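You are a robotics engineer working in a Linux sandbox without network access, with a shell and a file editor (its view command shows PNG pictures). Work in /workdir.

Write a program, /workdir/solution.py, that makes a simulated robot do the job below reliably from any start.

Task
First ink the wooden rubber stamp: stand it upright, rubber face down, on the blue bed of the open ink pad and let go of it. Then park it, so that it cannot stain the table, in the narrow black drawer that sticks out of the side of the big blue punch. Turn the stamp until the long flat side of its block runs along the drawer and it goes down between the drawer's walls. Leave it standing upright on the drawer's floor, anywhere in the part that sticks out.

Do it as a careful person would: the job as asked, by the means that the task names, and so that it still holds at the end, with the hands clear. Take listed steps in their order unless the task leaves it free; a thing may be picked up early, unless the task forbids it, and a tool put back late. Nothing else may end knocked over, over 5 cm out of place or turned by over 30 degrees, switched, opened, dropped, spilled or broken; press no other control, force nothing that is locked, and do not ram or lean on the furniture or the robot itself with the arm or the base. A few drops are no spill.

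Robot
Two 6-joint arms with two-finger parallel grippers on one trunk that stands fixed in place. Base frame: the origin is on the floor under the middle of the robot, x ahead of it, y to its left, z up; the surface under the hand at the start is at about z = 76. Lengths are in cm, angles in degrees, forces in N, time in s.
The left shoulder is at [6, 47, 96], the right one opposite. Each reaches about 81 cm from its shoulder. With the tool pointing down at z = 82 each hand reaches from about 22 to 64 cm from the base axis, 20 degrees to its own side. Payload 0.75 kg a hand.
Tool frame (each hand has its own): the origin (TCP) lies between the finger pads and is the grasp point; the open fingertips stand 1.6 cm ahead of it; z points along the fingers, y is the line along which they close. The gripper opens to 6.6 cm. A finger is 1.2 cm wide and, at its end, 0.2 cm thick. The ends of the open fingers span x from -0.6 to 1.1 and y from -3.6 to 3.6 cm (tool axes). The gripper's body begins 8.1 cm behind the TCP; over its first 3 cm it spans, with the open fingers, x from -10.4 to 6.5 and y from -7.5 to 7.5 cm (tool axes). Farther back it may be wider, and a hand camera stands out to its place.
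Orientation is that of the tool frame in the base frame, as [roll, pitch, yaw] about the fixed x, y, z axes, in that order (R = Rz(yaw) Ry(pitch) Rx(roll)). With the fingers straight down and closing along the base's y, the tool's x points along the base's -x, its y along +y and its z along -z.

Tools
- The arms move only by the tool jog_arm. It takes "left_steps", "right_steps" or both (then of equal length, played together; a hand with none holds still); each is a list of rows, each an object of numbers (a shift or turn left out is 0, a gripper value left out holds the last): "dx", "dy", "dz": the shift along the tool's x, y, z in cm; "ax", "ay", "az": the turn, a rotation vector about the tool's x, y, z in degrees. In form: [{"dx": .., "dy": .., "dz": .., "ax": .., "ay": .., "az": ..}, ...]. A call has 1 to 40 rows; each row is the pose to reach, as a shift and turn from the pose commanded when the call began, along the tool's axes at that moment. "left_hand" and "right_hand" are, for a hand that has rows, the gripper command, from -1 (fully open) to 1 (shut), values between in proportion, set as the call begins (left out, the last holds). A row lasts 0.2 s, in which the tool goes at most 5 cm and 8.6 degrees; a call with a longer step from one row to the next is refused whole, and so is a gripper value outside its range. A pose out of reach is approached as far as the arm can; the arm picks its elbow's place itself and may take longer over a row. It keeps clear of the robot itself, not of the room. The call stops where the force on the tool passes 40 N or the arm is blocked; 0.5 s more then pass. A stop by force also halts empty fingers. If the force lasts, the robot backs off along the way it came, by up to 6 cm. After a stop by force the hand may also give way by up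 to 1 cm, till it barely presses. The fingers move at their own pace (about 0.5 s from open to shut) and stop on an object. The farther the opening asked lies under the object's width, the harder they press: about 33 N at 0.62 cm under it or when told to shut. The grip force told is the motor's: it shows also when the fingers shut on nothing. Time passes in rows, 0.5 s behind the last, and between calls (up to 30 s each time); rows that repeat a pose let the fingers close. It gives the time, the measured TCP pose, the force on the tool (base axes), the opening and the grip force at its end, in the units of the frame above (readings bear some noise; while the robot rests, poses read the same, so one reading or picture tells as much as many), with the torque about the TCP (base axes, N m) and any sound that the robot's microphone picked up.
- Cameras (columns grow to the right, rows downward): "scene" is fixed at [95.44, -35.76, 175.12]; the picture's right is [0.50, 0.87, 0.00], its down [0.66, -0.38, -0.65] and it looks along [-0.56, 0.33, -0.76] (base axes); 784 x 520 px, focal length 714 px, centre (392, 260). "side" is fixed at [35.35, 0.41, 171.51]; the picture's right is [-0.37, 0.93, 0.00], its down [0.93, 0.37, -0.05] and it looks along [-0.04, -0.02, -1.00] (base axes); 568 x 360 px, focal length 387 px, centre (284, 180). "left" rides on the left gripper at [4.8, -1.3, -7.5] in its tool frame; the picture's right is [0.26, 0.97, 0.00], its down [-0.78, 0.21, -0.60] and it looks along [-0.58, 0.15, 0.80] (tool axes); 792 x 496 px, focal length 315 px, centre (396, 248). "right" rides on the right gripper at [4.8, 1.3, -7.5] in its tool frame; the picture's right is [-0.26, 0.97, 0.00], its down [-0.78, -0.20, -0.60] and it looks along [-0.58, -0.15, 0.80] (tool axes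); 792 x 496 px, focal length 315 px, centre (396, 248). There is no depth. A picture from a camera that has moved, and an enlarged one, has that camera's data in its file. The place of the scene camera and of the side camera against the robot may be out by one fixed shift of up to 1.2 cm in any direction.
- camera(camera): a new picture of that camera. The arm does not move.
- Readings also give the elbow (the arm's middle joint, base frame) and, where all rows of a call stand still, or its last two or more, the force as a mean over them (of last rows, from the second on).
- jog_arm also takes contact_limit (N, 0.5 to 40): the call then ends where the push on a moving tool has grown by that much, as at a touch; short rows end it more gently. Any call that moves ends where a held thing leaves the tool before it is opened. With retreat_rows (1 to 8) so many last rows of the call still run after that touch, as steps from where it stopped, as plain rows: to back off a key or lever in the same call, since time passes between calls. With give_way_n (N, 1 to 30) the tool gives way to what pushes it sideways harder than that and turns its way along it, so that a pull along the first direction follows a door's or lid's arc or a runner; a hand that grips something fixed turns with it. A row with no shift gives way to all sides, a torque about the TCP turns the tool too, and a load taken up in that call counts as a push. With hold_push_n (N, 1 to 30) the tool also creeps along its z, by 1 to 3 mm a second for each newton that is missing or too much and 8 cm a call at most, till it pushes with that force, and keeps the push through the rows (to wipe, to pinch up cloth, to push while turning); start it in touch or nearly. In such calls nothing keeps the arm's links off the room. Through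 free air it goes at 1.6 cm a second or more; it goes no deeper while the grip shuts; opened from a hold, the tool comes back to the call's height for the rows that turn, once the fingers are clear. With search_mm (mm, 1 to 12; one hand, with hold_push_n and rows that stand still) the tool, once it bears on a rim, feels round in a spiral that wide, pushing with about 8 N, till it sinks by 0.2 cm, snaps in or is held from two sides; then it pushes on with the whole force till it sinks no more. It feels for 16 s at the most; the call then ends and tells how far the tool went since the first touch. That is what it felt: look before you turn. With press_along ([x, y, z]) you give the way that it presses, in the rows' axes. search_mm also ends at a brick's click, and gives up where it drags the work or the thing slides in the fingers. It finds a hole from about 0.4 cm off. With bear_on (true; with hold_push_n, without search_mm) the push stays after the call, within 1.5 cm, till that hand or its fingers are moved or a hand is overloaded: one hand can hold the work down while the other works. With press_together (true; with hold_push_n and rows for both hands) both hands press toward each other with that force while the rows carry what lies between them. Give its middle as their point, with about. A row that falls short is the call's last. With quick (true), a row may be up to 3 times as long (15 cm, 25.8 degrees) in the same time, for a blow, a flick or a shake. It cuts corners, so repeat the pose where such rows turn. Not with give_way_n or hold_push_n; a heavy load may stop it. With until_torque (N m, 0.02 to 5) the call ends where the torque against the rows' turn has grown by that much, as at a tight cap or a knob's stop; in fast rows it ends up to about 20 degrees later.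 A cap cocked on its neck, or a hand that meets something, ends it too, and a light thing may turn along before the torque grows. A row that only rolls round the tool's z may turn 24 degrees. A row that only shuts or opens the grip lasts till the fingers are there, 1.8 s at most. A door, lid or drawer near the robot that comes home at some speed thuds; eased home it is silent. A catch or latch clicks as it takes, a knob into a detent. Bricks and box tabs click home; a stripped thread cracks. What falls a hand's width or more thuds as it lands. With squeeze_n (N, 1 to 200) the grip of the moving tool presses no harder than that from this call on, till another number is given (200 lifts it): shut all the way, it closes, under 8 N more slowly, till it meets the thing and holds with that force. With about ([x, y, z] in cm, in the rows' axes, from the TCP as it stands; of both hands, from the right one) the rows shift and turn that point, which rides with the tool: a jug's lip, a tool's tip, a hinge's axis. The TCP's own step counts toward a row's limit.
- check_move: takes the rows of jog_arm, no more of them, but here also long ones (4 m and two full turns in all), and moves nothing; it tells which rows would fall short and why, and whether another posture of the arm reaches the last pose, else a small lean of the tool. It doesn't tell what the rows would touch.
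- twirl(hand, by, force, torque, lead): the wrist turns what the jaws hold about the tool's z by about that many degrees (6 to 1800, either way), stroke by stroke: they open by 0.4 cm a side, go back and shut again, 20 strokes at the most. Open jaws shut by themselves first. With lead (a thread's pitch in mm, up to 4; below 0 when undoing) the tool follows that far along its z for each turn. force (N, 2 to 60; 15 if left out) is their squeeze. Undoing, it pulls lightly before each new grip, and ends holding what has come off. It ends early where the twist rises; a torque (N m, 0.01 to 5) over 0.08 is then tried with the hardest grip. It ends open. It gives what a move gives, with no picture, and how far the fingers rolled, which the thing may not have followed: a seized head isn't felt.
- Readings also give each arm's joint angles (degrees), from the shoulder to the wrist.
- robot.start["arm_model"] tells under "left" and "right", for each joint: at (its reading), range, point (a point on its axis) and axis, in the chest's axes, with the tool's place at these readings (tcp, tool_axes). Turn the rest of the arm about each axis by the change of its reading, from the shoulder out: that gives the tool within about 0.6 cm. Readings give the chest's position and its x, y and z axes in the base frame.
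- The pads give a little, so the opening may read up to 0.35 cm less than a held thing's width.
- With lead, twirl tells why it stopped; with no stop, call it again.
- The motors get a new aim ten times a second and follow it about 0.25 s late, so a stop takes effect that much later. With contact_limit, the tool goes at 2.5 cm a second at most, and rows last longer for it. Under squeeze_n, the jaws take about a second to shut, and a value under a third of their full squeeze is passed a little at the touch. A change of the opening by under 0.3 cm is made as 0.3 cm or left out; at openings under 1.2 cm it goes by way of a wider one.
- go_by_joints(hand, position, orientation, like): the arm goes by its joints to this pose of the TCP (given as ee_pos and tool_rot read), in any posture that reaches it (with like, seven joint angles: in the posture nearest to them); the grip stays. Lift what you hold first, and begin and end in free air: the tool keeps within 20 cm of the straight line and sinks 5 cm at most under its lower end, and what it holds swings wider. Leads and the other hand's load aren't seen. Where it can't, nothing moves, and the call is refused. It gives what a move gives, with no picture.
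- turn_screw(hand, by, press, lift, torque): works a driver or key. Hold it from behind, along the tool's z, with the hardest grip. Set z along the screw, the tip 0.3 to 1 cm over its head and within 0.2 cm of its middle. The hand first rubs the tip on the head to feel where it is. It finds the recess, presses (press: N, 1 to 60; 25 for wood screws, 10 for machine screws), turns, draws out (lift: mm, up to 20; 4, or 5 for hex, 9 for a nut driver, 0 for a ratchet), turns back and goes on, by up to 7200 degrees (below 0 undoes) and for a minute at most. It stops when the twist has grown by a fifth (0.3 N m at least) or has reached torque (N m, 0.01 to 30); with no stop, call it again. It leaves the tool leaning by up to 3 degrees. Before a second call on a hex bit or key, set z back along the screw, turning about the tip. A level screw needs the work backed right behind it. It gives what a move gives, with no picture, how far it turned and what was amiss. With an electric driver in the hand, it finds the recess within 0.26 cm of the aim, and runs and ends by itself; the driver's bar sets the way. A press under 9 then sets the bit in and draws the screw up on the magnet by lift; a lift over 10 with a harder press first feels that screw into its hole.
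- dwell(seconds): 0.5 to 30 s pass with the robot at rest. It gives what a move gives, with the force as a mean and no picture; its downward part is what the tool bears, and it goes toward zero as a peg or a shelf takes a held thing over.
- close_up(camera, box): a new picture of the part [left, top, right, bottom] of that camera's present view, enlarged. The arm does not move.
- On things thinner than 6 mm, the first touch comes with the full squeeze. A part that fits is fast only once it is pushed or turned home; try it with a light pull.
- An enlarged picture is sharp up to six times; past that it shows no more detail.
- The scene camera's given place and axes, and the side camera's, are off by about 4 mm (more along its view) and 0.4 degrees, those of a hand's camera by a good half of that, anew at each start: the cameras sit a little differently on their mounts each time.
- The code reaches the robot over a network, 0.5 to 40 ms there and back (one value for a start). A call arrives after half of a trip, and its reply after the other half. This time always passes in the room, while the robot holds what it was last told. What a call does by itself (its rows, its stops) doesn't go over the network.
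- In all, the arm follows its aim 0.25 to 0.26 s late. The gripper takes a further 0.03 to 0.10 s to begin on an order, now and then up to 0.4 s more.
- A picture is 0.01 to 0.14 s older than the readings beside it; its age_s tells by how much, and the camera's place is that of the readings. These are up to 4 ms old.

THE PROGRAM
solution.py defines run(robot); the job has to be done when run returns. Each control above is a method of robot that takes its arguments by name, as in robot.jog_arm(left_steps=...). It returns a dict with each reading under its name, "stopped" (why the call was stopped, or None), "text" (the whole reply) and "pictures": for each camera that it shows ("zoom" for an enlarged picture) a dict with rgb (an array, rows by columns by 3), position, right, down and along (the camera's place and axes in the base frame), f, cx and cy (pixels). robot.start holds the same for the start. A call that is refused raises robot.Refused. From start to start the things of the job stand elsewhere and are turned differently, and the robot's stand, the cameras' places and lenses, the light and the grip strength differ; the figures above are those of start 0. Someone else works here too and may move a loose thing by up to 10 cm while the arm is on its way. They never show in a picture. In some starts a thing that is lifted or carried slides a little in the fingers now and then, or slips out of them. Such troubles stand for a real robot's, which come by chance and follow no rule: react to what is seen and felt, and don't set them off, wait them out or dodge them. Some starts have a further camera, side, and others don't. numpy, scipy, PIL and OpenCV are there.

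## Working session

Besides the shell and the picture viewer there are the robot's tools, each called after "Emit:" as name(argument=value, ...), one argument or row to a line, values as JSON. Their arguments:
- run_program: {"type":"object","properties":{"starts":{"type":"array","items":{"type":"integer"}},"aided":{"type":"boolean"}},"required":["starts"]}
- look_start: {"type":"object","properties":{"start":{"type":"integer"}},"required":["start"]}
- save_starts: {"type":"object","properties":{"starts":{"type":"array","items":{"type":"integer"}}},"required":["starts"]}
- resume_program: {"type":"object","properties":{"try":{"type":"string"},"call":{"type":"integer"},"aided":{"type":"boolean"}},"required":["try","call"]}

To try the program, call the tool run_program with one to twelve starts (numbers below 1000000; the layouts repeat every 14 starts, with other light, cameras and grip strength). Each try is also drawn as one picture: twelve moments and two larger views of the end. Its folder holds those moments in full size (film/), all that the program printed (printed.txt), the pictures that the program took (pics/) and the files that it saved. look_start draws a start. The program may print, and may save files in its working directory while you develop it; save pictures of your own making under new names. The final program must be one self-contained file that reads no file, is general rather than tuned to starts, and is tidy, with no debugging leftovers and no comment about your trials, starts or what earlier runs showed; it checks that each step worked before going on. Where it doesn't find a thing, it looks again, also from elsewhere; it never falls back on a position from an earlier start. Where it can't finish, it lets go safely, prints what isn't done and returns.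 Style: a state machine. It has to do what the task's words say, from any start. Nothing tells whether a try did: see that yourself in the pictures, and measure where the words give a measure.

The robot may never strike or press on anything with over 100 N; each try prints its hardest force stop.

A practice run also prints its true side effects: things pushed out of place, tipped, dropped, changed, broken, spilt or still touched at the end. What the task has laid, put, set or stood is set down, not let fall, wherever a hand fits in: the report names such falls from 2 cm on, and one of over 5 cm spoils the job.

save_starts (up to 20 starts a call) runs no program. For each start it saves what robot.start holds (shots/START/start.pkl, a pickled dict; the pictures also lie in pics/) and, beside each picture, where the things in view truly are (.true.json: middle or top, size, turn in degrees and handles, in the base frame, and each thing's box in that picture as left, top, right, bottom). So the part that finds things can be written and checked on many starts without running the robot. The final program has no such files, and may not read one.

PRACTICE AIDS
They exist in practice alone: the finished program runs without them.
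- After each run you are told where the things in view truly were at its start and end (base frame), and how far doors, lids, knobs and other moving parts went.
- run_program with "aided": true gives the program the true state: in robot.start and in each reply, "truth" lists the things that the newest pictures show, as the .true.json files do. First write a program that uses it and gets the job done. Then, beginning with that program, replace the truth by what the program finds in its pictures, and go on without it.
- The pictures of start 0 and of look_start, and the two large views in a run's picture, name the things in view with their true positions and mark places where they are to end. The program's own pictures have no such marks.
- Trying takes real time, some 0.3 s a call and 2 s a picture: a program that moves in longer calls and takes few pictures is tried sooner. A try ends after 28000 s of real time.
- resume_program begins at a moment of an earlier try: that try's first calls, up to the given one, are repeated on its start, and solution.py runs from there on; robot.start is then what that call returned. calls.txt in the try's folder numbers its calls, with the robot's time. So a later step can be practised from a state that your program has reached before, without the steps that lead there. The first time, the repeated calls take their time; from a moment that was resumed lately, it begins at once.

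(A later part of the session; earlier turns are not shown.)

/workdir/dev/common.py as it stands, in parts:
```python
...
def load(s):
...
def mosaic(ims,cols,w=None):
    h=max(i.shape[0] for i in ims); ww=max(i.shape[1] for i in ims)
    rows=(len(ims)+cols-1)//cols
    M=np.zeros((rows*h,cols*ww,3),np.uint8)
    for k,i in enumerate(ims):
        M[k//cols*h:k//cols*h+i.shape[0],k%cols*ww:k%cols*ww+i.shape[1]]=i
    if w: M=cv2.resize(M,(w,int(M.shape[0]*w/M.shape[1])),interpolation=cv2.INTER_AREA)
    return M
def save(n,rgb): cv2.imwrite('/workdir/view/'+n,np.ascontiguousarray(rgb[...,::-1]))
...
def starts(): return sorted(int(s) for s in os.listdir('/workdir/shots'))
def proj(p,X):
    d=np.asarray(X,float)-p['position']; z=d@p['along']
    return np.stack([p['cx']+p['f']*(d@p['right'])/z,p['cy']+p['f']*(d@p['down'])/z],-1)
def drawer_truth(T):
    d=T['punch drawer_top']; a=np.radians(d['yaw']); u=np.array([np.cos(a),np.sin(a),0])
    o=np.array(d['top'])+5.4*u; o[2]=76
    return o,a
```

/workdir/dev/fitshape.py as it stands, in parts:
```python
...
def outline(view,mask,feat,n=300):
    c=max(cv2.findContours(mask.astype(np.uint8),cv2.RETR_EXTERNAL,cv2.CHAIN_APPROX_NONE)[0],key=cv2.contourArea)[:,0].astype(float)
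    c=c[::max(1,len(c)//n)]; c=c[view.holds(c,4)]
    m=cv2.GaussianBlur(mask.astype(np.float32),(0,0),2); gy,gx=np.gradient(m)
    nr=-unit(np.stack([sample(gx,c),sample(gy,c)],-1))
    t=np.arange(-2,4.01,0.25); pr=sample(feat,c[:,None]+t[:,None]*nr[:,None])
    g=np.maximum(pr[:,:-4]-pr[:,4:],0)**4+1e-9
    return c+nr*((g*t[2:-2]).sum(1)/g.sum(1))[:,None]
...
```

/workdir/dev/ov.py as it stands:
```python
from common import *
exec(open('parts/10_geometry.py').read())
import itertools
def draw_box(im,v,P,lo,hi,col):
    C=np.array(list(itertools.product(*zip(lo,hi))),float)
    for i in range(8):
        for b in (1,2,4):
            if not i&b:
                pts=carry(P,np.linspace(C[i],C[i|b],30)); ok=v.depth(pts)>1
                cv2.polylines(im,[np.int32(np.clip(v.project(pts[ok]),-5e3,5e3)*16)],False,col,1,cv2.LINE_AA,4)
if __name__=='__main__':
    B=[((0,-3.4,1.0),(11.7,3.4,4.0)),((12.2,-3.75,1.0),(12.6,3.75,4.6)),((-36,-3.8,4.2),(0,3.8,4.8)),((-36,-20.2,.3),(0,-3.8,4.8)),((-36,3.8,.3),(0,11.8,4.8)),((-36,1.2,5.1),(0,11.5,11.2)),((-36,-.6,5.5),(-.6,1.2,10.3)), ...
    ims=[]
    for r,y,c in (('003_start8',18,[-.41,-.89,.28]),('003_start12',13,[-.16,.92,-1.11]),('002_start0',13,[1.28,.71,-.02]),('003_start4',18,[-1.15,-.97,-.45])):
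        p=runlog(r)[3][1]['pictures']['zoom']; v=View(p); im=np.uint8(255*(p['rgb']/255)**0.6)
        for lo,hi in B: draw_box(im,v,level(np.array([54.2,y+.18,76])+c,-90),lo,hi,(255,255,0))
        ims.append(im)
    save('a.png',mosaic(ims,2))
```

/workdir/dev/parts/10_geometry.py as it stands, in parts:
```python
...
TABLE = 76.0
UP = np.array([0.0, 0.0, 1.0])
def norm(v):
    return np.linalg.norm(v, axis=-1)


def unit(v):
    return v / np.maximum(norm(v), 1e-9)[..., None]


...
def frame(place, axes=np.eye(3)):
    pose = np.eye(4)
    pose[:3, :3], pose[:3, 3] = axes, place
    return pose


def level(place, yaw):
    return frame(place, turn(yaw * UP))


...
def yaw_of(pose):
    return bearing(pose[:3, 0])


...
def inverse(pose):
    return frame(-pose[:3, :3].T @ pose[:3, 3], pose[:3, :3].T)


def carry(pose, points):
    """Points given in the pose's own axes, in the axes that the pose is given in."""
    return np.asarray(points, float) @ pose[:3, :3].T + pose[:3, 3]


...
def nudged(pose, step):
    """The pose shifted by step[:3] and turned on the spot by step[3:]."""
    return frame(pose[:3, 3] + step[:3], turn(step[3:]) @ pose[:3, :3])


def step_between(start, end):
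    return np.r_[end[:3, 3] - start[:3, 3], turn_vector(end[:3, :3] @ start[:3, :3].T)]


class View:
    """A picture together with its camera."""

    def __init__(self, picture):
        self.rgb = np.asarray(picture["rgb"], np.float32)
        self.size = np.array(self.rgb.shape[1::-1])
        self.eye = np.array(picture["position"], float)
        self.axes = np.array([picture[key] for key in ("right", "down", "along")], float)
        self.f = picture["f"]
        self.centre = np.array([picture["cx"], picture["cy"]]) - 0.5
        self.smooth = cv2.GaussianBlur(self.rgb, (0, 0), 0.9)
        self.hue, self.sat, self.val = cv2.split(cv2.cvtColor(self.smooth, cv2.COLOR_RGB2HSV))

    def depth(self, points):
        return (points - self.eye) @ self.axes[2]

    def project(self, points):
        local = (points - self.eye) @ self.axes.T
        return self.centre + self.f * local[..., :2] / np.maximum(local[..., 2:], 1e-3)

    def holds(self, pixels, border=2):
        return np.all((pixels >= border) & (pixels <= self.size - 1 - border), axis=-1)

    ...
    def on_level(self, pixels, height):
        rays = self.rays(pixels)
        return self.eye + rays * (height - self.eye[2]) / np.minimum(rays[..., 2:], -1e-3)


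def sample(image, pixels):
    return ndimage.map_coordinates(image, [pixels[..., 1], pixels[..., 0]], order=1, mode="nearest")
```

View /workdir/view/a.png

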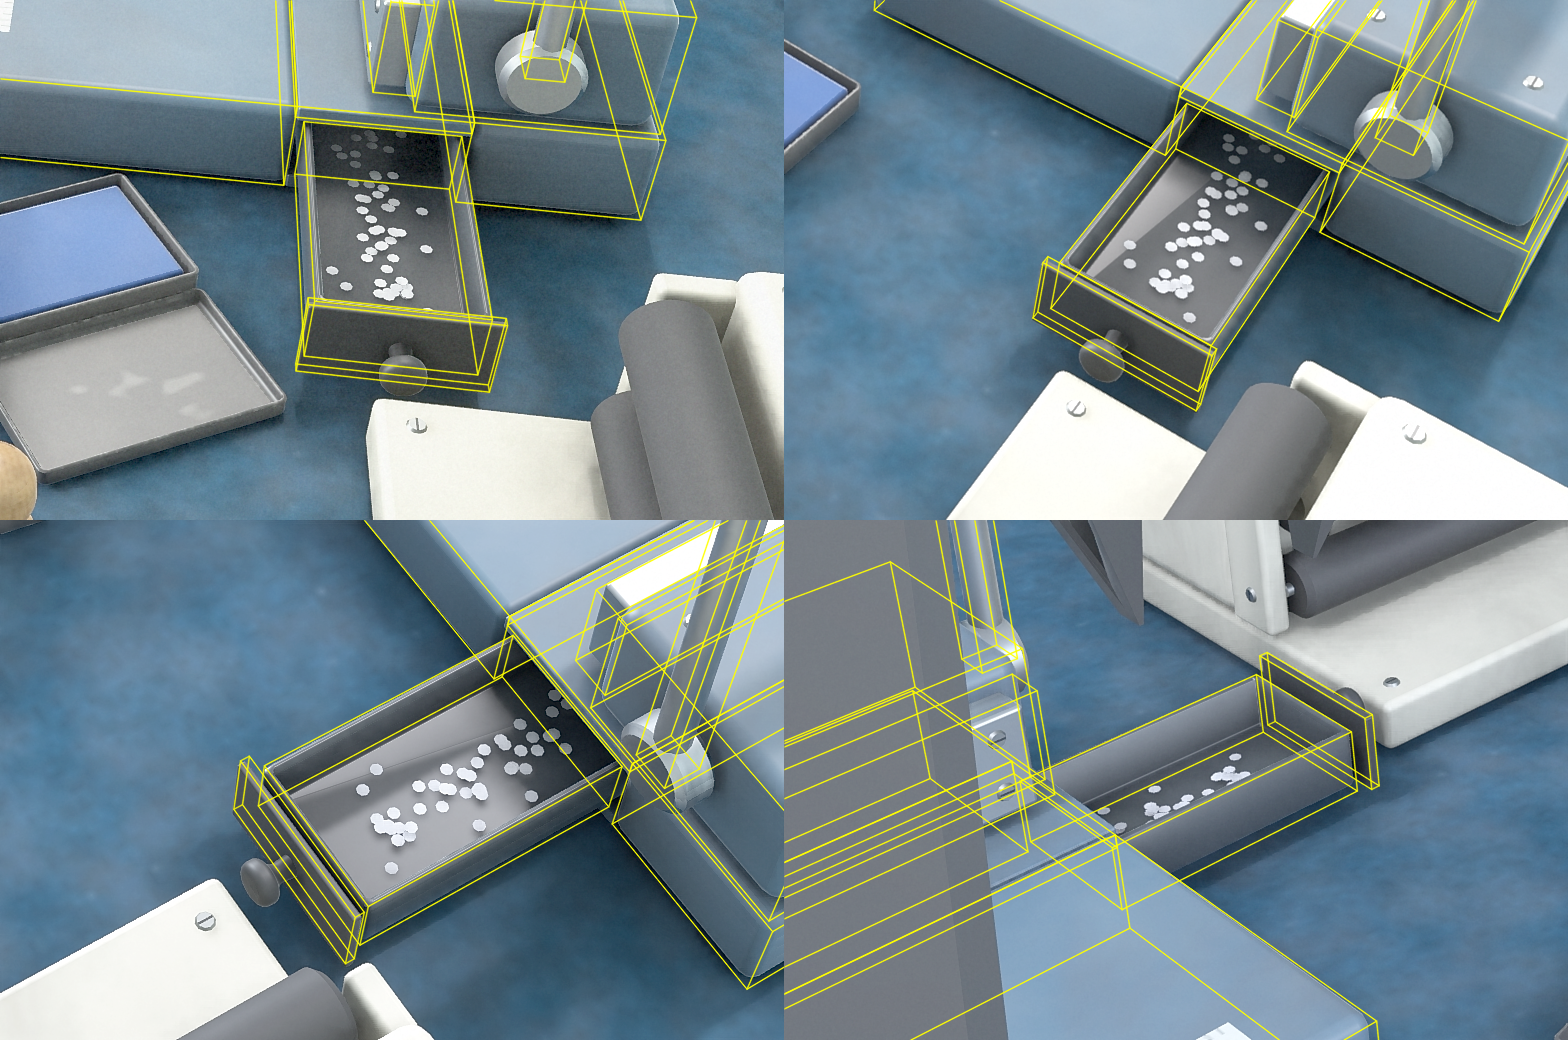

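```bash
cd /workdir/dev; python3 - <<'E'
from ov import *
ims=[]
for s,cam,h in ((8,'scene','right'),(7,'scene','right'),(4,'scene','right'),(3,'side','right'),(10,'scene','right'),(64,'scene','right')):
    d,T=load(s); P=frame(d[h+'_ee_pos'],Rotation.from_euler('xyz',d[h+'_tool_rot'],degrees=True).as_matrix())
    p=dict(d['pictures'][cam]); c=proj(p,carry(P,[-2,0,-9])); k=520/(30*p['f']/((P[:3,3]-p['position'])@p['along']))
    p['rgb']=cv2.warpAffine(p['rgb'],np.array([[k,0,260-k*c[0]],[0,k,260-k*c[1]]]),(520,520)); p['f']*=k; p['cx']=260+k*(p['cx']-c[0]); p['cy']=260+k*(p['cy']-c[1])
    v=View(p); im=np.uint8(255*(p['rgb']/255)**0.55)
    for lo,hi in (((-3.3,-7.5,-10.5),(3.3,7.5,-8.1)),((-10.4,-2.3,-15),(-4.5,2.3,-9.5)),((-.6,-3.6,0),(1.1,3.6,1.6)),((-2.5,-2.5,-20),(2.5,2.5,-10.5))): draw_box(im,v,P,lo,hi,(255,255,0))
    cv2.circle(im,np.int32(v.project(d['pictures'][h]['position'])),4,(255,0,0),-1)
    ims.append(im)
save('a.png',mosaic(ims,3))
M=[]
for s in starts():
    d,T=load(s)
    for h in ('right',):
        P=frame(d[h+'_ee_pos'],Rotation.from_euler('xyz',d[h+'_tool_rot'],degrees=True).as_matrix()); p=d['pictures'][h]
        M.append(np.r_[carry(inverse(P),p['position']),p['along']@P[:3,:3],p['f']])
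np.set_printoptions(precision=3,suppress=True); print(np.percentile(M,[0,50,100],axis=0))
E
```

```text
[[  4.583   1.094  -7.63   -0.579  -0.155   0.801 315.4  ]
 [  4.807   1.25   -7.586  -0.577  -0.153   0.802 315.4  ]
 [  5.047   1.417  -7.485  -0.575  -0.15    0.804 315.4  ]]
```

View /workdir/view/a.png

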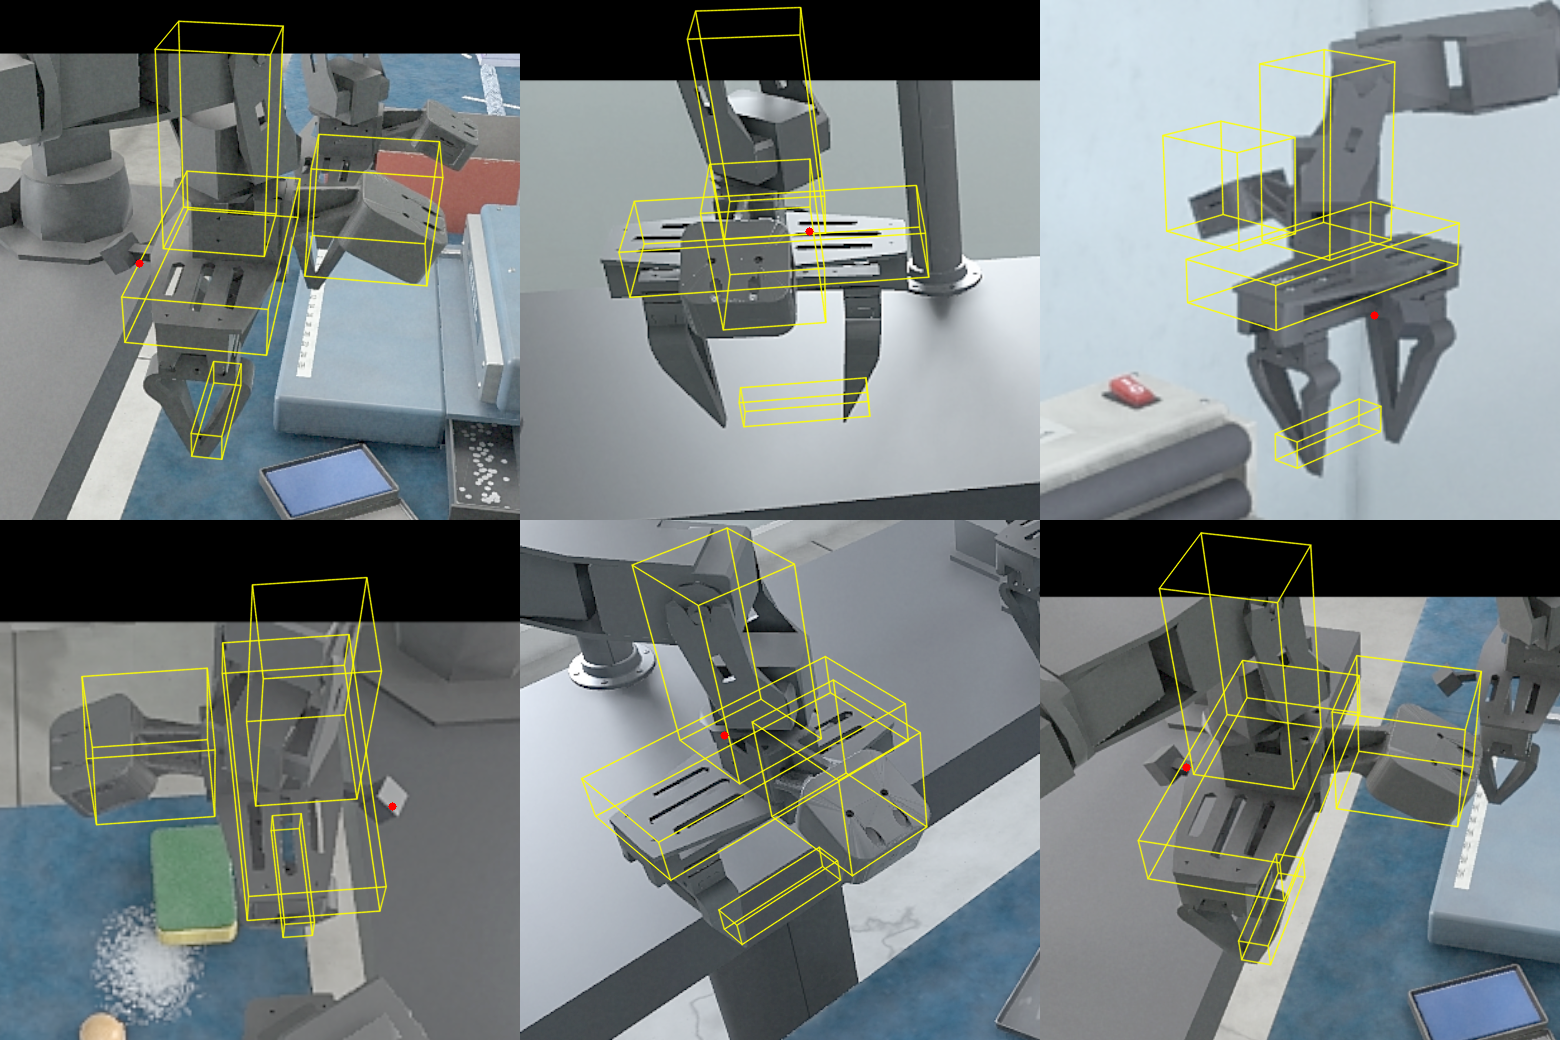

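```bash
cd /workdir/dev; python3 - <<'E'
from ov import *
ims=[]
for h in ('right','left'):
    A=np.array([load(s)[0]['pictures'][h]['rgb'][110:310,200:600] for s in starts()])
    for im in (np.median(A,0),A[1] if h=='right' else A[5]):
        im=cv2.resize(np.uint8(255*(im/255)**0.55),None,fx=2,fy=2,interpolation=cv2.INTER_CUBIC)
        for x in range(200,600,20): cv2.line(im,((x-200)*2,0),((x-200)*2,6),(255,255,0)); (x%40==0) and cv2.putText(im,str(x),((x-200)*2-10,18),0,0.35,(255,255,0))
        for y in range(120,310,20): cv2.line(im,(0,(y-110)*2),(6,(y-110)*2),(255,255,0)); cv2.putText(im,str(y),(8,(y-110)*2+4),0,0.35,(255,255,0))
        ims.append(im)
    d,T=load(1); P=frame(d[h+'_ee_pos'],Rotation.from_euler('xyz',d[h+'_tool_rot'],degrees=True).as_matrix()); v=View(d['pictures'][h])
    for y in (-3.3,3.3):
        for x,z,c in ((0,1.6,(255,0,0)),(0,0,(0,255,0)),(.6,0,(0,255,255)),(-.6,0,(0,255,255)),(0,-1,(255,0,255))):
            cv2.circle(ims[-2],np.int32((v.project(carry(P,[x,y,z]))-[200,110])*2),2,c,-1)
save('a.png',mosaic(ims,2))
E
```

```text
(no output)
```

View /workdir/view/a.png

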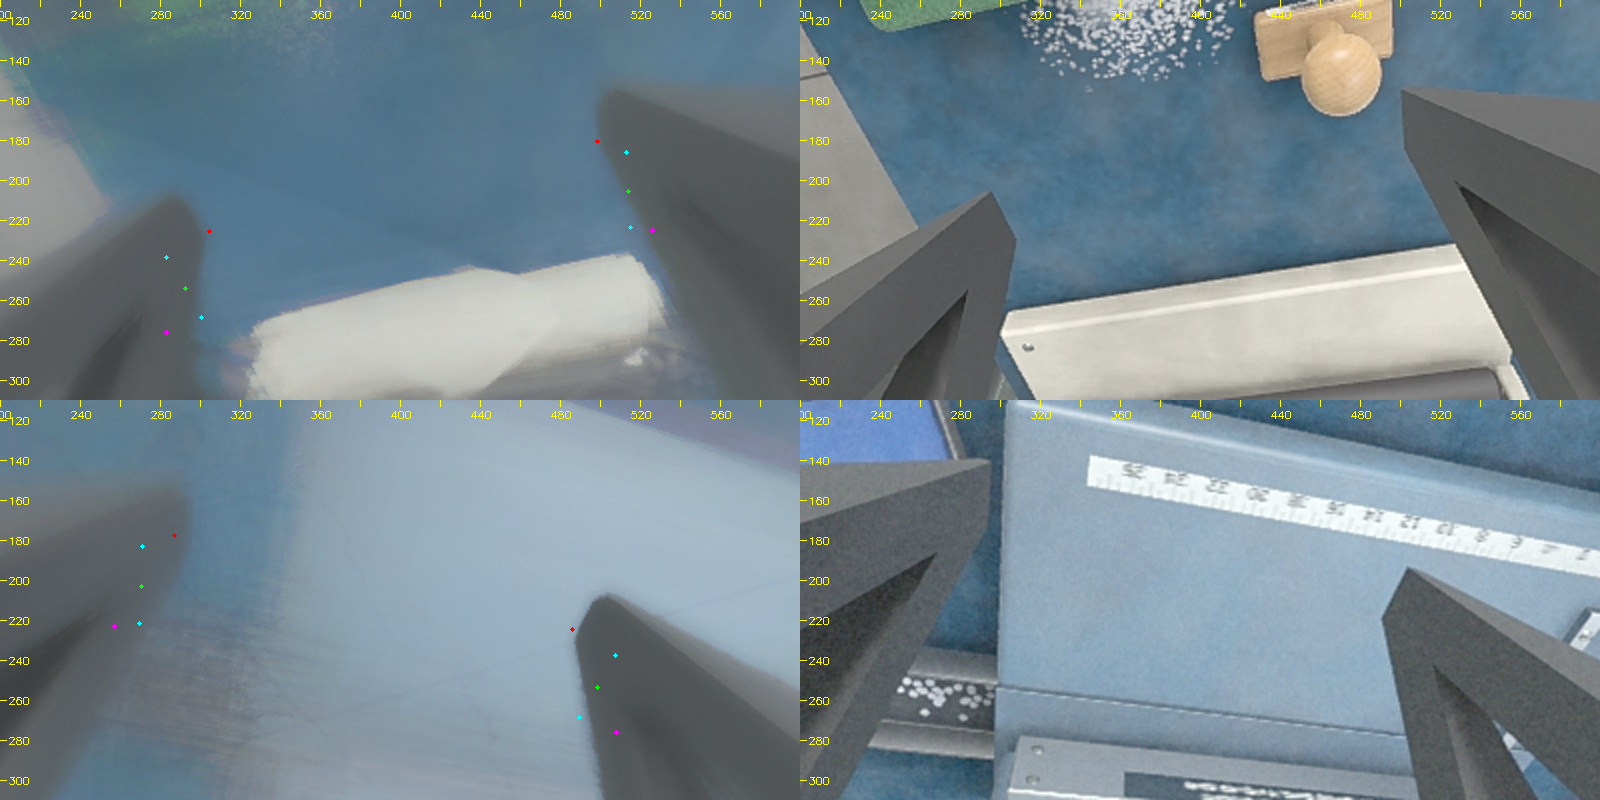

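```bash
cd /workdir/dev; cat > parts/20_shapes.py <<'E'
# ---------------------------------------------------------------------------
# Shapes of the things, each in its own axes.
# ---------------------------------------------------------------------------

# Stamp: origin in the middle of the rubber face, x along the block, z up the handle.
KNOB = np.array([0.0, 0.0, 6.2])
KNOB_RADIUS = 1.6
BLOCK = (np.array([0.0, 0.0, 1.03]), np.array([3.1, 1.5, 0.73]), 0.32)  # middle, half size, rounding
HANDLE_HEIGHTS = np.linspace(2.0, KNOB[2], 15)
HANDLE_RADII = np.interp(HANDLE_HEIGHTS, [2.0, 3.5, 4.0, 6.0, 6.2], [0.89, 0.72, 0.82, 1.57, KNOB_RADIUS])

# Ink pad: origin in the middle of the top of the bed, x along its long side.
BED_HEIGHT = 1.4
BED = (np.array([0.0, 0.0, -0.2]), np.array([5.0, 3.1, 0.2]), 0.2)

# Punch: origin on the table where the drawer leaves the housing, x out along the drawer.
DRAWER_FLOOR = 1.2
DRAWER_RIM = 4.0
DRAWER_BOXES = np.array([
    [[-3.0, -3.35, 1.0], [11.6, 3.35, 1.2]],     # floor
    [[-3.0, -3.35, 1.0], [11.6, -3.15, 4.0]],    # side walls
    [[-3.0, 3.15, 1.0], [11.6, 3.35, 4.0]],
    [[11.4, -3.35, 1.0], [11.6, 3.35, 4.0]],     # end wall
    [[12.2, -3.75, 1.0], [12.55, 3.75, 4.6]],    # front plate
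    [[12.5, -0.9, 1.9], [14.4, 0.9, 3.7]]])      # pull
PUNCH_BOXES = np.array([
    [[-36.0, -20.2, 0.4], [-0.2, -3.8, 4.6]],    # paper table
    [[-36.0, -3.8, 4.2], [0.0, 3.8, 4.8]],       # bridge over the drawer
    [[-36.0, 3.8, 0.4], [-0.2, 11.8, 4.6]],      # back of the base
    [[-36.0, 1.2, 4.8], [-0.2, 11.5, 11.0]],     # head
    [[-36.0, -0.6, 5.5], [-0.6, 1.2, 10.3]],     # bar in front of the head
    [[-0.2, 4.1, 6.8], [1.6, 7.5, 10.2]],        # hub of the lever
    [[0.0, 5.0, 8.5], [1.6, 6.6, 32.0]],         # arm of the lever
    [[-36.0, 4.5, 30.7], [1.0, 7.1, 33.3]]])     # handle of the lever


def box_corners(low, high):
    return np.array([[x, y, z] for x in (low[0], high[0]) for y in (low[1], high[1])
                     for z in (low[2], high[2])], float)


def box_edges(low, high):
    corners = box_corners(low, high)
    return [(corners[i], corners[i | bit]) for i in range(8) for bit in (1, 2, 4) if not i & bit]


def cut_up(edges, length):
    """Short pieces of the edges, as an array of pairs of points."""
    pieces = []
    for start, end in np.array(edges, float):
        points = np.linspace(start, end, int(round(norm(end - start) / length)) + 1)
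        pieces += zip(points[:-1], points[1:])
    return np.array(pieces)


DRAWER_EDGES = cut_up(
    [((0, side * y, z), (11.4, side * y, z)) for side in (-1, 1)
     for y, z in ((3.35, 4.0), (3.15, 4.0), (3.15, 1.2), (3.35, 1.0))]
    + [((x, -3.15, z), (x, 3.15, z)) for x, z in ((11.6, 4.0), (11.4, 1.2), (0, 4.8), (0, 4.2))]
    + box_edges(*DRAWER_BOXES[4])
    + [((-0.2, a, z), (-0.2, b, z)) for a, b in ((-14, -4.2), (4.2, 11)) for z in (0.4, 4.6)]
    + [((-8, y, z), (-0.8, y, z)) for y, z in ((-3.8, 4.8), (-0.6, 10.3))], 1.2)


def ray_hits(origin, rays, boxes):
    """How far each ray goes before it enters each box (inf for a miss)."""
    rays = np.where(np.abs(rays) < 1e-9, 1e-9, rays)
    times = (boxes - origin) / rays[:, None, None, :]
    enter, leave = times.min(axis=2).max(axis=-1), times.max(axis=2).min(axis=-1)
    return np.where((enter < leave) & (enter > 0), enter, np.inf)


def rays_past_box(origin, rays, box):
    """By how much each ray misses a rounded box (negative where it passes through)."""
    middle, half, rounding = box
    first = unit(np.cross(rays, [0.31, 0.52, 0.13]))[:, None]
    second = np.cross(rays[:, None], first)
    angles = np.linspace(0, np.pi, 8, endpoint=False)[:, None]
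    across = np.concatenate([unit(np.cross(rays[:, None], np.eye(3))),
                             first * np.cos(angles) + second * np.sin(angles)], axis=1)
    return (np.abs(across @ (middle - origin)) - np.abs(across) @ (half - rounding)).max(axis=1) - rounding


def rays_past_stamp(origin, rays):
    to_axis = HANDLE_HEIGHTS[:, None] * UP - origin
    handle = np.sqrt(np.maximum(norm(to_axis) ** 2 - (rays @ to_axis.T) ** 2, 0)) - HANDLE_RADII
    return np.minimum(handle.min(axis=1), rays_past_box(origin, rays, BLOCK))


def rays_past_bed(origin, rays):
    return rays_past_box(origin, rays, BED)


E
cat > parts/30_edges.py <<'E'
# ---------------------------------------------------------------------------
# Seeing dark things (the drawer, the fingers) by their straight edges.
# ---------------------------------------------------------------------------

class EdgeMatch:
    """How well pieces of edge fit a picture at a pose and at small steps from it.

    sides is 1 or -1 where the picture must turn blue on that side of a piece, else 0.
    hidden marks the pixels that say nothing.
    """

    def __init__(self, view, pose, pieces, sides, reach, hidden=None):
        ends = view.project(carry(pose, pieces))
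        along = ends[:, 1] - ends[:, 0]
        across = unit(along) @ np.array([[0.0, 1.0], [-1.0, 0.0]])
        self.reach = int(reach)
        offsets = np.arange(-self.reach - 2, self.reach + 3)
        spots = ends[:, None, 0] + np.linspace(0.1, 0.9, 5)[:, None] * along[:, None]
        spots = spots[:, :, None] + offsets[:, None] * across[:, None, None]
        light, blue = (sample(image, spots) for image in (view.light, view.blueness))
        light = np.abs(np.median(light[..., 3:-1] - light[..., 1:-3], axis=1))
        blue = np.maximum(np.median(blue[..., 4:] - blue[..., :-4], axis=1) * sides[:, None], 0)
        raw = light / 0.06 + blue / 0.12
        peaks = raw >= ndimage.maximum_filter1d(raw, 3)
        strength = light ** 2 / (light ** 2 + 0.06 ** 2) + 1.5 * blue ** 2 / (blue ** 2 + 0.15 ** 2)
        self.seen = view.holds(spots[:, 2, 2:-2], 4)
        if hidden is not None:
            self.seen &= sample(hidden, spots[:, 2, 2:-2]) < 0.5
        self.peaks = strength * peaks * self.seen
        self.most = 1 + 1.5 * np.abs(sides)
        middles = pieces.mean(axis=1)
        here = view.project(carry(pose, middles))
        self.slopes = np.stack([((view.project(carry(nudged(pose, 0.01 * step), middles)) - here)
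                                 * across).sum(axis=1) / 0.01 for step in np.eye(6)], axis=1)

    def table(self, blur):
        """The fit of each piece at each offset, forgiving misses of about blur pixels."""
        span = np.arange(-int(3 * blur), int(3 * blur) + 1)
        best = ndimage.grey_dilation(np.log(self.peaks + 1e-6), structure=-(span[None] / blur) ** 2 / 2)
        return np.where(self.seen, np.exp(best), 0.3 * self.most[:, None])

    def columns(self, steps):
        return np.clip(np.rint(steps @ self.slopes.T).astype(int) + self.reach, 0, 2 * self.reach)

    def best_step(self, spread, taken, sigma, blurs):
        """Search among steps of about this spread; taken + step is expected within sigma."""
        random = np.random.default_rng(0)
        steps = np.zeros((1, 6))
        for blur in blurs:
            tries = random.normal(size=(3000, 6)) * spread * blur / blurs[0]
            tries *= random.choice([1.0, 0.4] if len(steps) == 1 else [0.5, 0.2, 0.08], (len(tries), 1))
            steps = np.vstack([steps, steps[random.integers(len(steps), size=len(tries))] + tries])
            scores = self.table(blur)[np.arange(len(self.most)), self.columns(steps)].sum(axis=1)
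            scores -= (((taken + steps) / np.maximum(sigma, 1e-3)) ** 2).sum(axis=1) / 2
            steps = steps[np.argsort(-scores)[:20]]
        return steps[0]

    def rating(self, blur):
        """The share of the visible edges that the picture bears out, and how many are visible."""
        seen = self.seen[:, self.reach]
        return self.table(blur)[seen, self.reach].sum() / max(self.most[seen].sum(), 1), int(seen.sum())


def match_drawer(view, pose, reach, hidden=None):
    """The EdgeMatch of the drawer, reach in cm. It turns about the middle of the tray."""
    boxes = np.concatenate([DRAWER_BOXES, PUNCH_BOXES]) - TRAY
    pieces = DRAWER_EDGES - TRAY
    eye = carry(inverse(pose), view.eye)
    sight = pieces.mean(axis=1) - eye
    ends = view.project(carry(pose, pieces))
    keep = ((ray_hits(eye, unit(sight), boxes).min(axis=1) > norm(sight) - 0.1)
            & (view.depth(carry(pose, pieces)).min(axis=1) > 3) & (norm(ends[:, 1] - ends[:, 0]) > 2))
    pieces, sight = pieces[keep], sight[keep]
    aside = 0.12 * unit(np.cross(sight, pieces[:, 1] - pieces[:, 0]))
    dark = []
    for sign in (-1, 1):
        hits = ray_hits(eye, unit(sight + sign * aside), boxes)
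        dark.append(np.isfinite(hits.min(axis=1)) & (hits.argmin(axis=1) < len(DRAWER_BOXES)))
    scale = view.scale(pose[:3, 3])
    return EdgeMatch(view, pose, pieces, 1.0 * dark[0] - dark[1], reach * scale + 6, hidden)


def fit_drawer(view, guess, sigma, hidden=None, rounds=(1.0, 0.3, 0.1)):
    """The punch's pose near the guess, the share of its edges that fit, and their number."""
    first = pose = guess @ frame(TRAY)
    scale = view.scale(pose[:3, 3])
    fine = max(1.2, 0.06 * scale)
    for share in rounds:
        spread = share * np.asarray(sigma)
        match = match_drawer(view, pose, 3 * spread[0] + 0.2 * spread[5], hidden)
        blurs = np.geomspace(max(0.3 * spread[0] * scale, 1.3 * fine), fine, 4)
        pose = nudged(pose, match.best_step(spread, step_between(first, pose), sigma, blurs))
    return (pose @ frame(-TRAY), *match_drawer(view, pose, 0.3, hidden).rating(fine))


def chad_heaps(view):
    """Places where small white flecks lie on something dark and grey, the likeliest first."""
    scale = view.scale(view.on_level(view.size / 2, TABLE))
    size = 2 * int(0.9 * scale) + 1
    disc = cv2.getStructuringElement(cv2.MORPH_ELLIPSE, (size, size))
    ground = cv2.morphologyEx(view.light, cv2.MORPH_OPEN, disc)
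    width = max(0.5, 0.15 * scale)
    xx, xy, yy = (ndimage.gaussian_filter(view.light, width, order=order) * (width ** 2 + 0.8)
                  for order in ((0, 2), (1, 1), (2, 0)))
    roundness = -(xx + yy) / 2 - np.hypot((xx - yy) / 2, xy)
    blue = cv2.blur(view.blueness, (2 * size, 2 * size))
    flecks = ((roundness > 0.03) & (roundness == cv2.dilate(roundness, np.ones((3, 3))))
              & (view.light - ground > 0.35) & (ground < np.log(110)) & (view.sat < 0.33)
              & (blue < 0.4) & (blue > -0.2))
    rows, columns = np.nonzero(flecks)
    points = view.on_level(np.c_[columns, rows], TABLE + DRAWER_FLOOR)
    weights = np.minimum(roundness[flecks], 0.1) * within_reach(points)
    heaps = []
    while len(heaps) < 4 and weights.any():
        near = norm(points[:, None] - points) < 3.5
        members = near[np.argmax(near @ weights)]
        heaps.append(np.average(points[members], axis=0, weights=weights[members]))
        weights = weights * (norm(points - heaps[-1]) > 7)
    return heaps


def drawer_around(view, heap):
    """The best fit of the drawer around a heap of chads, whichever way it points."""
    sigma = np.array([1.6, 1.6, 0, 0, 0, 6])
    spot = np.r_[heap[:2], TABLE]
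    rough = [fit_drawer(view, level(spot, yaw) @ frame([-TRAY[0], 0, 0]), sigma, rounds=(1.0,))
             for yaw in range(0, 360, 15)]
    rough.sort(key=lambda fit: -fit[1] * min(fit[2], 70))
    return max((fit_drawer(view, fit[0], sigma, rounds=(0.5, 0.2, 0.1)) for fit in rough[:4]),
               key=lambda fit: fit[1] * min(fit[2], 70))


E
python3 - <<'E'
s=open('parts/10_geometry.py').read()
s=s.replace('''cv2.COLOR_RGB2HSV))
''','''cv2.COLOR_RGB2HSV))
        self.light = np.log(self.smooth.mean(axis=2) + 10)
        self.blueness = np.log((self.smooth[..., 2] + 6) / (self.smooth[..., 0] + 6))
''').replace('''    def project(self''','''    def scale(self, point):
        """Pixels per cm at a point."""
        return self.f / max(self.depth(point), 5.0)

    def project(self''').replace('''class View:''','''def within_reach(points):
    return (points[..., 0] > 12) & (points[..., 0] < 85) & (np.abs(points[..., 1]) < 90)


class View:''')
open('parts/10_geometry.py','w').write(s)
s=open('parts/20_shapes.py').read()
s=s.replace("DRAWER_RIM = 4.0\n","DRAWER_RIM = 4.0\nTRAY = np.array([6.0, 0.0, 3.0])  # middle of the part that sticks out\n")
open('parts/20_shapes.py','w').write(s)
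E
cat > lib.py <<'E'
from common import *
for _f in sorted(glob.glob('/workdir/dev/parts/[1-8]*.py')): exec(compile(open(_f).read(),_f,'exec'))
np.set_printoptions(precision=2,suppress=True,linewidth=200)
def draw_lines(im,v,P,pieces,col=(255,255,0)):
    for e in carry(P,np.array(pieces)):
        if v.depth(e).min()>1: cv2.polylines(im,[np.int32(np.clip(v.project(e),-5e3,5e3)*16)],False,col,1,cv2.LINE_AA,4)
def bright(rgb,g=0.7): return np.ascontiguousarray(np.uint8(255*(np.asarray(rgb)/255)**g))
def tool(d,h): return frame(d[h+'_ee_pos'],Rotation.from_euler('xyz',d[h+'_tool_rot'],degrees=True).as_matrix())
E
cat > t_chads.py <<'E'
from lib import *
import time
ranks={}
for s in starts():
    d,T=load(s); o,a=drawer_truth(T); D=level(o,np.degrees(a))
    for cam in ('scene','side'):
        v=View(d['pictures'][cam]); H=chad_heaps(v)
        e=[carry(inverse(D),h)[:2]-[6,0] for h in H]; k=[i for i,x in enumerate(e) if norm(x)<5]
        ranks.setdefault((cam,k[0] if k else -1),[]).append(s if not k or k[0] else e[0])
for k,v in sorted(ranks.items()): print(k,len(v),v if k[1] else np.percentile(v,[0,50,100],axis=0).T)
E
time python3 t_chads.py
```

```text
('scene', -1) 1 [48]
('scene', 0) 89 [[-4.61 -0.91  3.5 ]
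 [-1.76  0.16  2.39]]
('scene', 1) 10 [4, 8, 28, 51, 64, 68, 72, 76, 78, 900083]
('side', -1) 18 [0, 2, 8, 12, 31, 32, 39, 42, 57, 66, 67, 71, 73, 75, 79, 118, 900088, 900089]
('side', 0) 76 [[-4.05 -0.64  2.27]
 [-1.09  0.21  2.27]]
('side', 1) 2 [36, 68]
('side', 2) 2 [27, 37]
('side', 3) 2 [74, 900093]
real	0m8.090s
user	0m7.606s
sys	0m0.794s
```

```bash
cd /workdir/dev; cat > t_drawer.py <<'E'
import os; os.environ['OMP_NUM_THREADS']=os.environ['OPENBLAS_NUM_THREADS']='1'
from lib import *
import time
from multiprocessing import Pool
def one(s):
    d,T=load(s); o,a=drawer_truth(T); D=level(o,np.degrees(a)); out=[]
    v=View(d['pictures']['scene'])
    for h in chad_heaps(v)[:2]:
        t=time.time(); P,r,n=drawer_around(v,h); E=inverse(D)@P
        out.append((s,norm(carry(inverse(D),h)[:2]-[6,0])<5,*(carry(E,TRAY)-TRAY)[:2],yaw_of(E),r,n,time.time()-t))
    return out
R=np.array(sum(Pool(2).map(one,starts()),[]))
good=(norm(R[:,2:4])<2.6)&(abs(R[:,4])<4)
print('good',good.sum()); print(np.percentile(R[good][:,2:],[0,5,50,95,100],axis=0))
print('missed'); print(R[(R[:,1]>0)&~good])
F=R[R[:,1]==0]; print('false'); print(F[np.argsort(-F[:,5])[:6]])
E
time python3 t_drawer.py
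```

```text
good 99
[[ -1.99  -1.52  -1.36   0.47  37.     0.71]
 [ -1.08  -0.89  -0.55   0.64  69.8    0.78]
 [  0.07   0.12   0.22   0.74 119.     0.93]
 [  1.     0.97   1.09   0.8  137.1    1.09]
 [  1.46   1.86   1.48   0.83 138.     1.22]]
missed
[]
false
[[900089.        0.       31.31    -22.74     -1.96      0.54     88.        0.76]
 [    73.        0.       32.57    -15.82   -165.8       0.5      55.        0.95]
 [    60.        0.       22.58    -15.64    -16.67      0.49     71.        0.82]
 [     4.        0.      -25.39      7.71     -0.43      0.49     58.        0.88]
 [900091.        0.       22.23    -16.73    -19.94      0.48     69.        0.81]
 [    10.        0.       32.73    -15.26   -173.43      0.47     65.        1.01]]
real	1m38.653s
user	3m6.572s
sys	0m1.404s
```

```bash
cd /workdir/dev; cat > parts/35_outlines.py <<'E'
# ---------------------------------------------------------------------------
# Seeing coloured things (the stamp, the pad's bed) by their outlines.
# ---------------------------------------------------------------------------

def wood_mask(view):
    return (view.hue > 16) & (view.hue < 44) & (view.sat > 0.26) & (view.val > 28)


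def bed_mask(view):
    return (view.hue > 215.5) & (view.hue < 238) & (view.sat > 0.4) & (view.val > 55)


class Outline:
    """The rays that graze one patch of a mask; the contrast image falls off at its rim."""

    def __init__(self, view, patch, contrast, hidden=None):
        self.view = view
        rows, columns = np.nonzero(patch)
        self.area = len(rows)
        self.middle = np.array([columns.mean(), rows.mean()])
        contours = cv2.findContours(patch.astype(np.uint8), cv2.RETR_EXTERNAL, cv2.CHAIN_APPROX_NONE)[0]
        pixels = np.concatenate(contours)[:, 0].astype(float)
        pixels = pixels[::1 + len(pixels) // 180]
        slope = np.gradient(cv2.GaussianBlur(patch.astype(np.float32), (0, 0), 2))
        outward = -unit(np.c_[sample(slope[1], pixels), sample(slope[0], pixels)])
        offsets = np.arange(-3, 4.1, 0.5)
        profile = sample(contrast, pixels[:, None] + offsets[:, None] * outward[:, None])
        drop = np.maximum(profile[:, :-2] - profile[:, 2:], 0) ** 4 + 1e-9
        pixels += outward * (drop @ offsets[1:-1] / drop.sum(axis=1))[:, None]
        keep = view.holds(pixels, 4)
        if hidden is not None:
            keep &= sample(hidden, pixels) < 0.5
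        self.rays = view.rays(pixels[keep])


def outlines(view, mask, contrast, height, areas, hidden=None):
    """Outlines of the patches whose area in square cm, taken at that height, lies within areas."""
    mask = cv2.morphologyEx(mask.astype(np.uint8), cv2.MORPH_OPEN, np.ones((3, 3)))
    _, labels, stats, middles = cv2.connectedComponentsWithStats(mask)
    found = []
    for label in 1 + np.argsort(-stats[1:, cv2.CC_STAT_AREA])[:8]:
        pixels = stats[label, cv2.CC_STAT_AREA]
        place = view.on_level(middles[label], height)
        if pixels > 60 and within_reach(place) and areas[0] < pixels / view.scale(place) ** 2 < areas[1]:
            found.append(Outline(view, labels == label, contrast, hidden))
    return [outline for outline in found if len(outline.rays) >= 20][:3]


class Fit:
    """The pose near a guess at which a shape fills an outline.

    sigma is how far the pose may lie from the guess (shift, then turn about the pivot).
    share is the part of the outline that the shape explains, doubt the pose's uncertainty.
    """

    def __init__(self, outline, shape, guess, sigma, pivot=np.zeros(3), start=None):
        view, rays = outline.view, outline.rays
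        sigma = np.maximum(np.asarray(sigma, float), 1e-3)
        free = np.flatnonzero(sigma > 1e-3)
        guess = guess @ frame(pivot)
        pose = guess if start is None else start @ frame(pivot)
        distance = norm(pose[:3, 3] - view.eye)
        fine = 0.03 + 0.6 / view.scale(pose[:3, 3])

        def gaps(at):
            eye = carry(inverse(at), view.eye)
            return shape(eye + pivot, rays @ at[:3, :3]) * distance / norm(eye)

        for width in np.r_[np.geomspace(1.0, fine, 9), [fine] * 4]:
            gap = gaps(pose)
            slopes = np.zeros((len(gap), 6))
            for axis in free:
                slopes[:, axis] = (gaps(nudged(pose, 0.01 * np.eye(6)[axis])) - gap) / 0.01
            # A ray inside the shape may graze something in front of it, so it counts less.
            weights = (1 + (gap / width) ** 2) ** np.where(gap > 0, -0.5, -1.5)
            weights *= 30 / max(len(gap), 60) / min(width, 0.25) ** 2
            normal = slopes.T @ (slopes * weights[:, None]) + np.diag(sigma ** -2)
            step = -np.linalg.solve(normal, slopes.T @ (gap * weights) + step_between(guess, pose) / sigma ** 2)
            pose = nudged(pose, step / max(1, norm(step[:3]) / 1.5, norm(step[3:]) / 15))
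        gap = gaps(pose)
        self.outline = outline
        self.pose = pose @ frame(-pivot)
        self.share = np.mean(np.abs(gap) < 2 * fine) - np.mean(gap > 4 * fine)
        self.doubt = np.sqrt(np.diag(np.linalg.inv(normal)))


E
cat > t_fingers.py <<'E'
from lib import *
from scipy.optimize import least_squares
# finger corners (x, extra y, z): A tip near, B tip far, C far edge back, D near outer edge back, E near inner edge back
def edges(q,half=3.3):
    A,B,C,D,A2=q.reshape(5,3)
    return [((a+[0,half,0])*[1,s,1],(b+[0,half,0])*[1,s,1]) for s in (-1,1) for a,b in ((A,B),(B,C),(A2,D))]
d,T=load(1); v=View(d['pictures']['right']); P=tool(d,'right')
px=np.array([[(288,207),(301,231),(296,310),(200,255)],[(499,153),(500,183),(566,310),(600,157)]],float)
def res(q):
    r=[]
    E=v.project(carry(P,np.array(edges(q)))).reshape(2,3,2,2)
    for e,p in zip(E,px):
        cr=lambda a,b:a[0]*b[1]-a[1]*b[0]
        r+=[*(e[0,0]-p[0]),*(e[0,1]-p[1]),cr(unit(e[1,1]-e[1,0]),p[2]-e[1,0]),cr(unit(e[2,1]-e[2,0]),p[3]-e[2,0])]
    Q=q.reshape(5,3)
    return np.r_[r,100*(Q[:2,2]-1.6),100*(Q[2:4,2]+1.6),30*Q[:3,1],100*(Q[4]-Q[0])]
q=least_squares(res,np.array([.8,0,1.6,-.1,0,1.6,-1,0,-1.6,1.5,1,-1.6,.8,0,1.6])).x; print(q.reshape(5,3))
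out=[];ims=[]
for s in starts():
    d,T=load(s)
    for h in ('right','left'):
        v=View(d['pictures'][h]); P0=P=tool(d,h); pcs=cut_up(edges(q),0.35); sig=np.array([.3,.3,.3,0,0,0])
        for sh in (1,.3):
            m=EdgeMatch(v,P,pcs,np.zeros(len(pcs)),40*sh+4); P=nudged(P,m.best_step(sig*sh,step_between(P0,P),sig,np.geomspace(4*sh+1,1.2,3)))
        r=EdgeMatch(v,P,pcs,np.zeros(len(pcs)),8).rating(1.5)[0]
        out.append([s,h=='left',*(inverse(P0)@P)[:3,3],r])
        im=bright(v.rgb); draw_lines(im,v,P,pcs); ims.append(label(im[110:310,200:600],f'{s} {r:.2f}'))
out=np.array(out)
for k in (0,1): print(np.percentile(out[out[:,1]==k][:,2:],[0,5,50,95,100],axis=0),out[out[:,1]==k][:,2:].std(0))
save('a.png',mosaic([ims[i] for i in np.argsort(out[:,-1])[[0,1,2,3,4,5,6,7,8,50,100,150]]],4))
E
time python3 t_fingers.py
```

```text
[[ 0.88  0.08  1.6 ]
 [-0.13  0.04  1.6 ]
 [-1.06  0.17 -1.6 ]
 [ 0.95  3.71 -1.6 ]
 [ 0.88  0.08  1.6 ]]
[[-0.52 -0.41 -0.53  0.51]
 [-0.38 -0.25 -0.42  0.53]
 [-0.01  0.   -0.04  0.62]
 [ 0.44  0.23  0.28  0.69]
 [ 0.66  0.37  0.42  0.71]] [0.24 0.16 0.21 0.05]
[[-0.58 -0.47 -0.57  0.49]
 [-0.38 -0.21 -0.25  0.56]
 [-0.02  0.01  0.13  0.64]
 [ 0.32  0.24  0.51  0.71]
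 [ 0.49  0.38  0.61  0.74]] [0.23 0.15 0.24 0.05]
real	0m8.268s
user	0m15.733s
sys	0m0.280s
```

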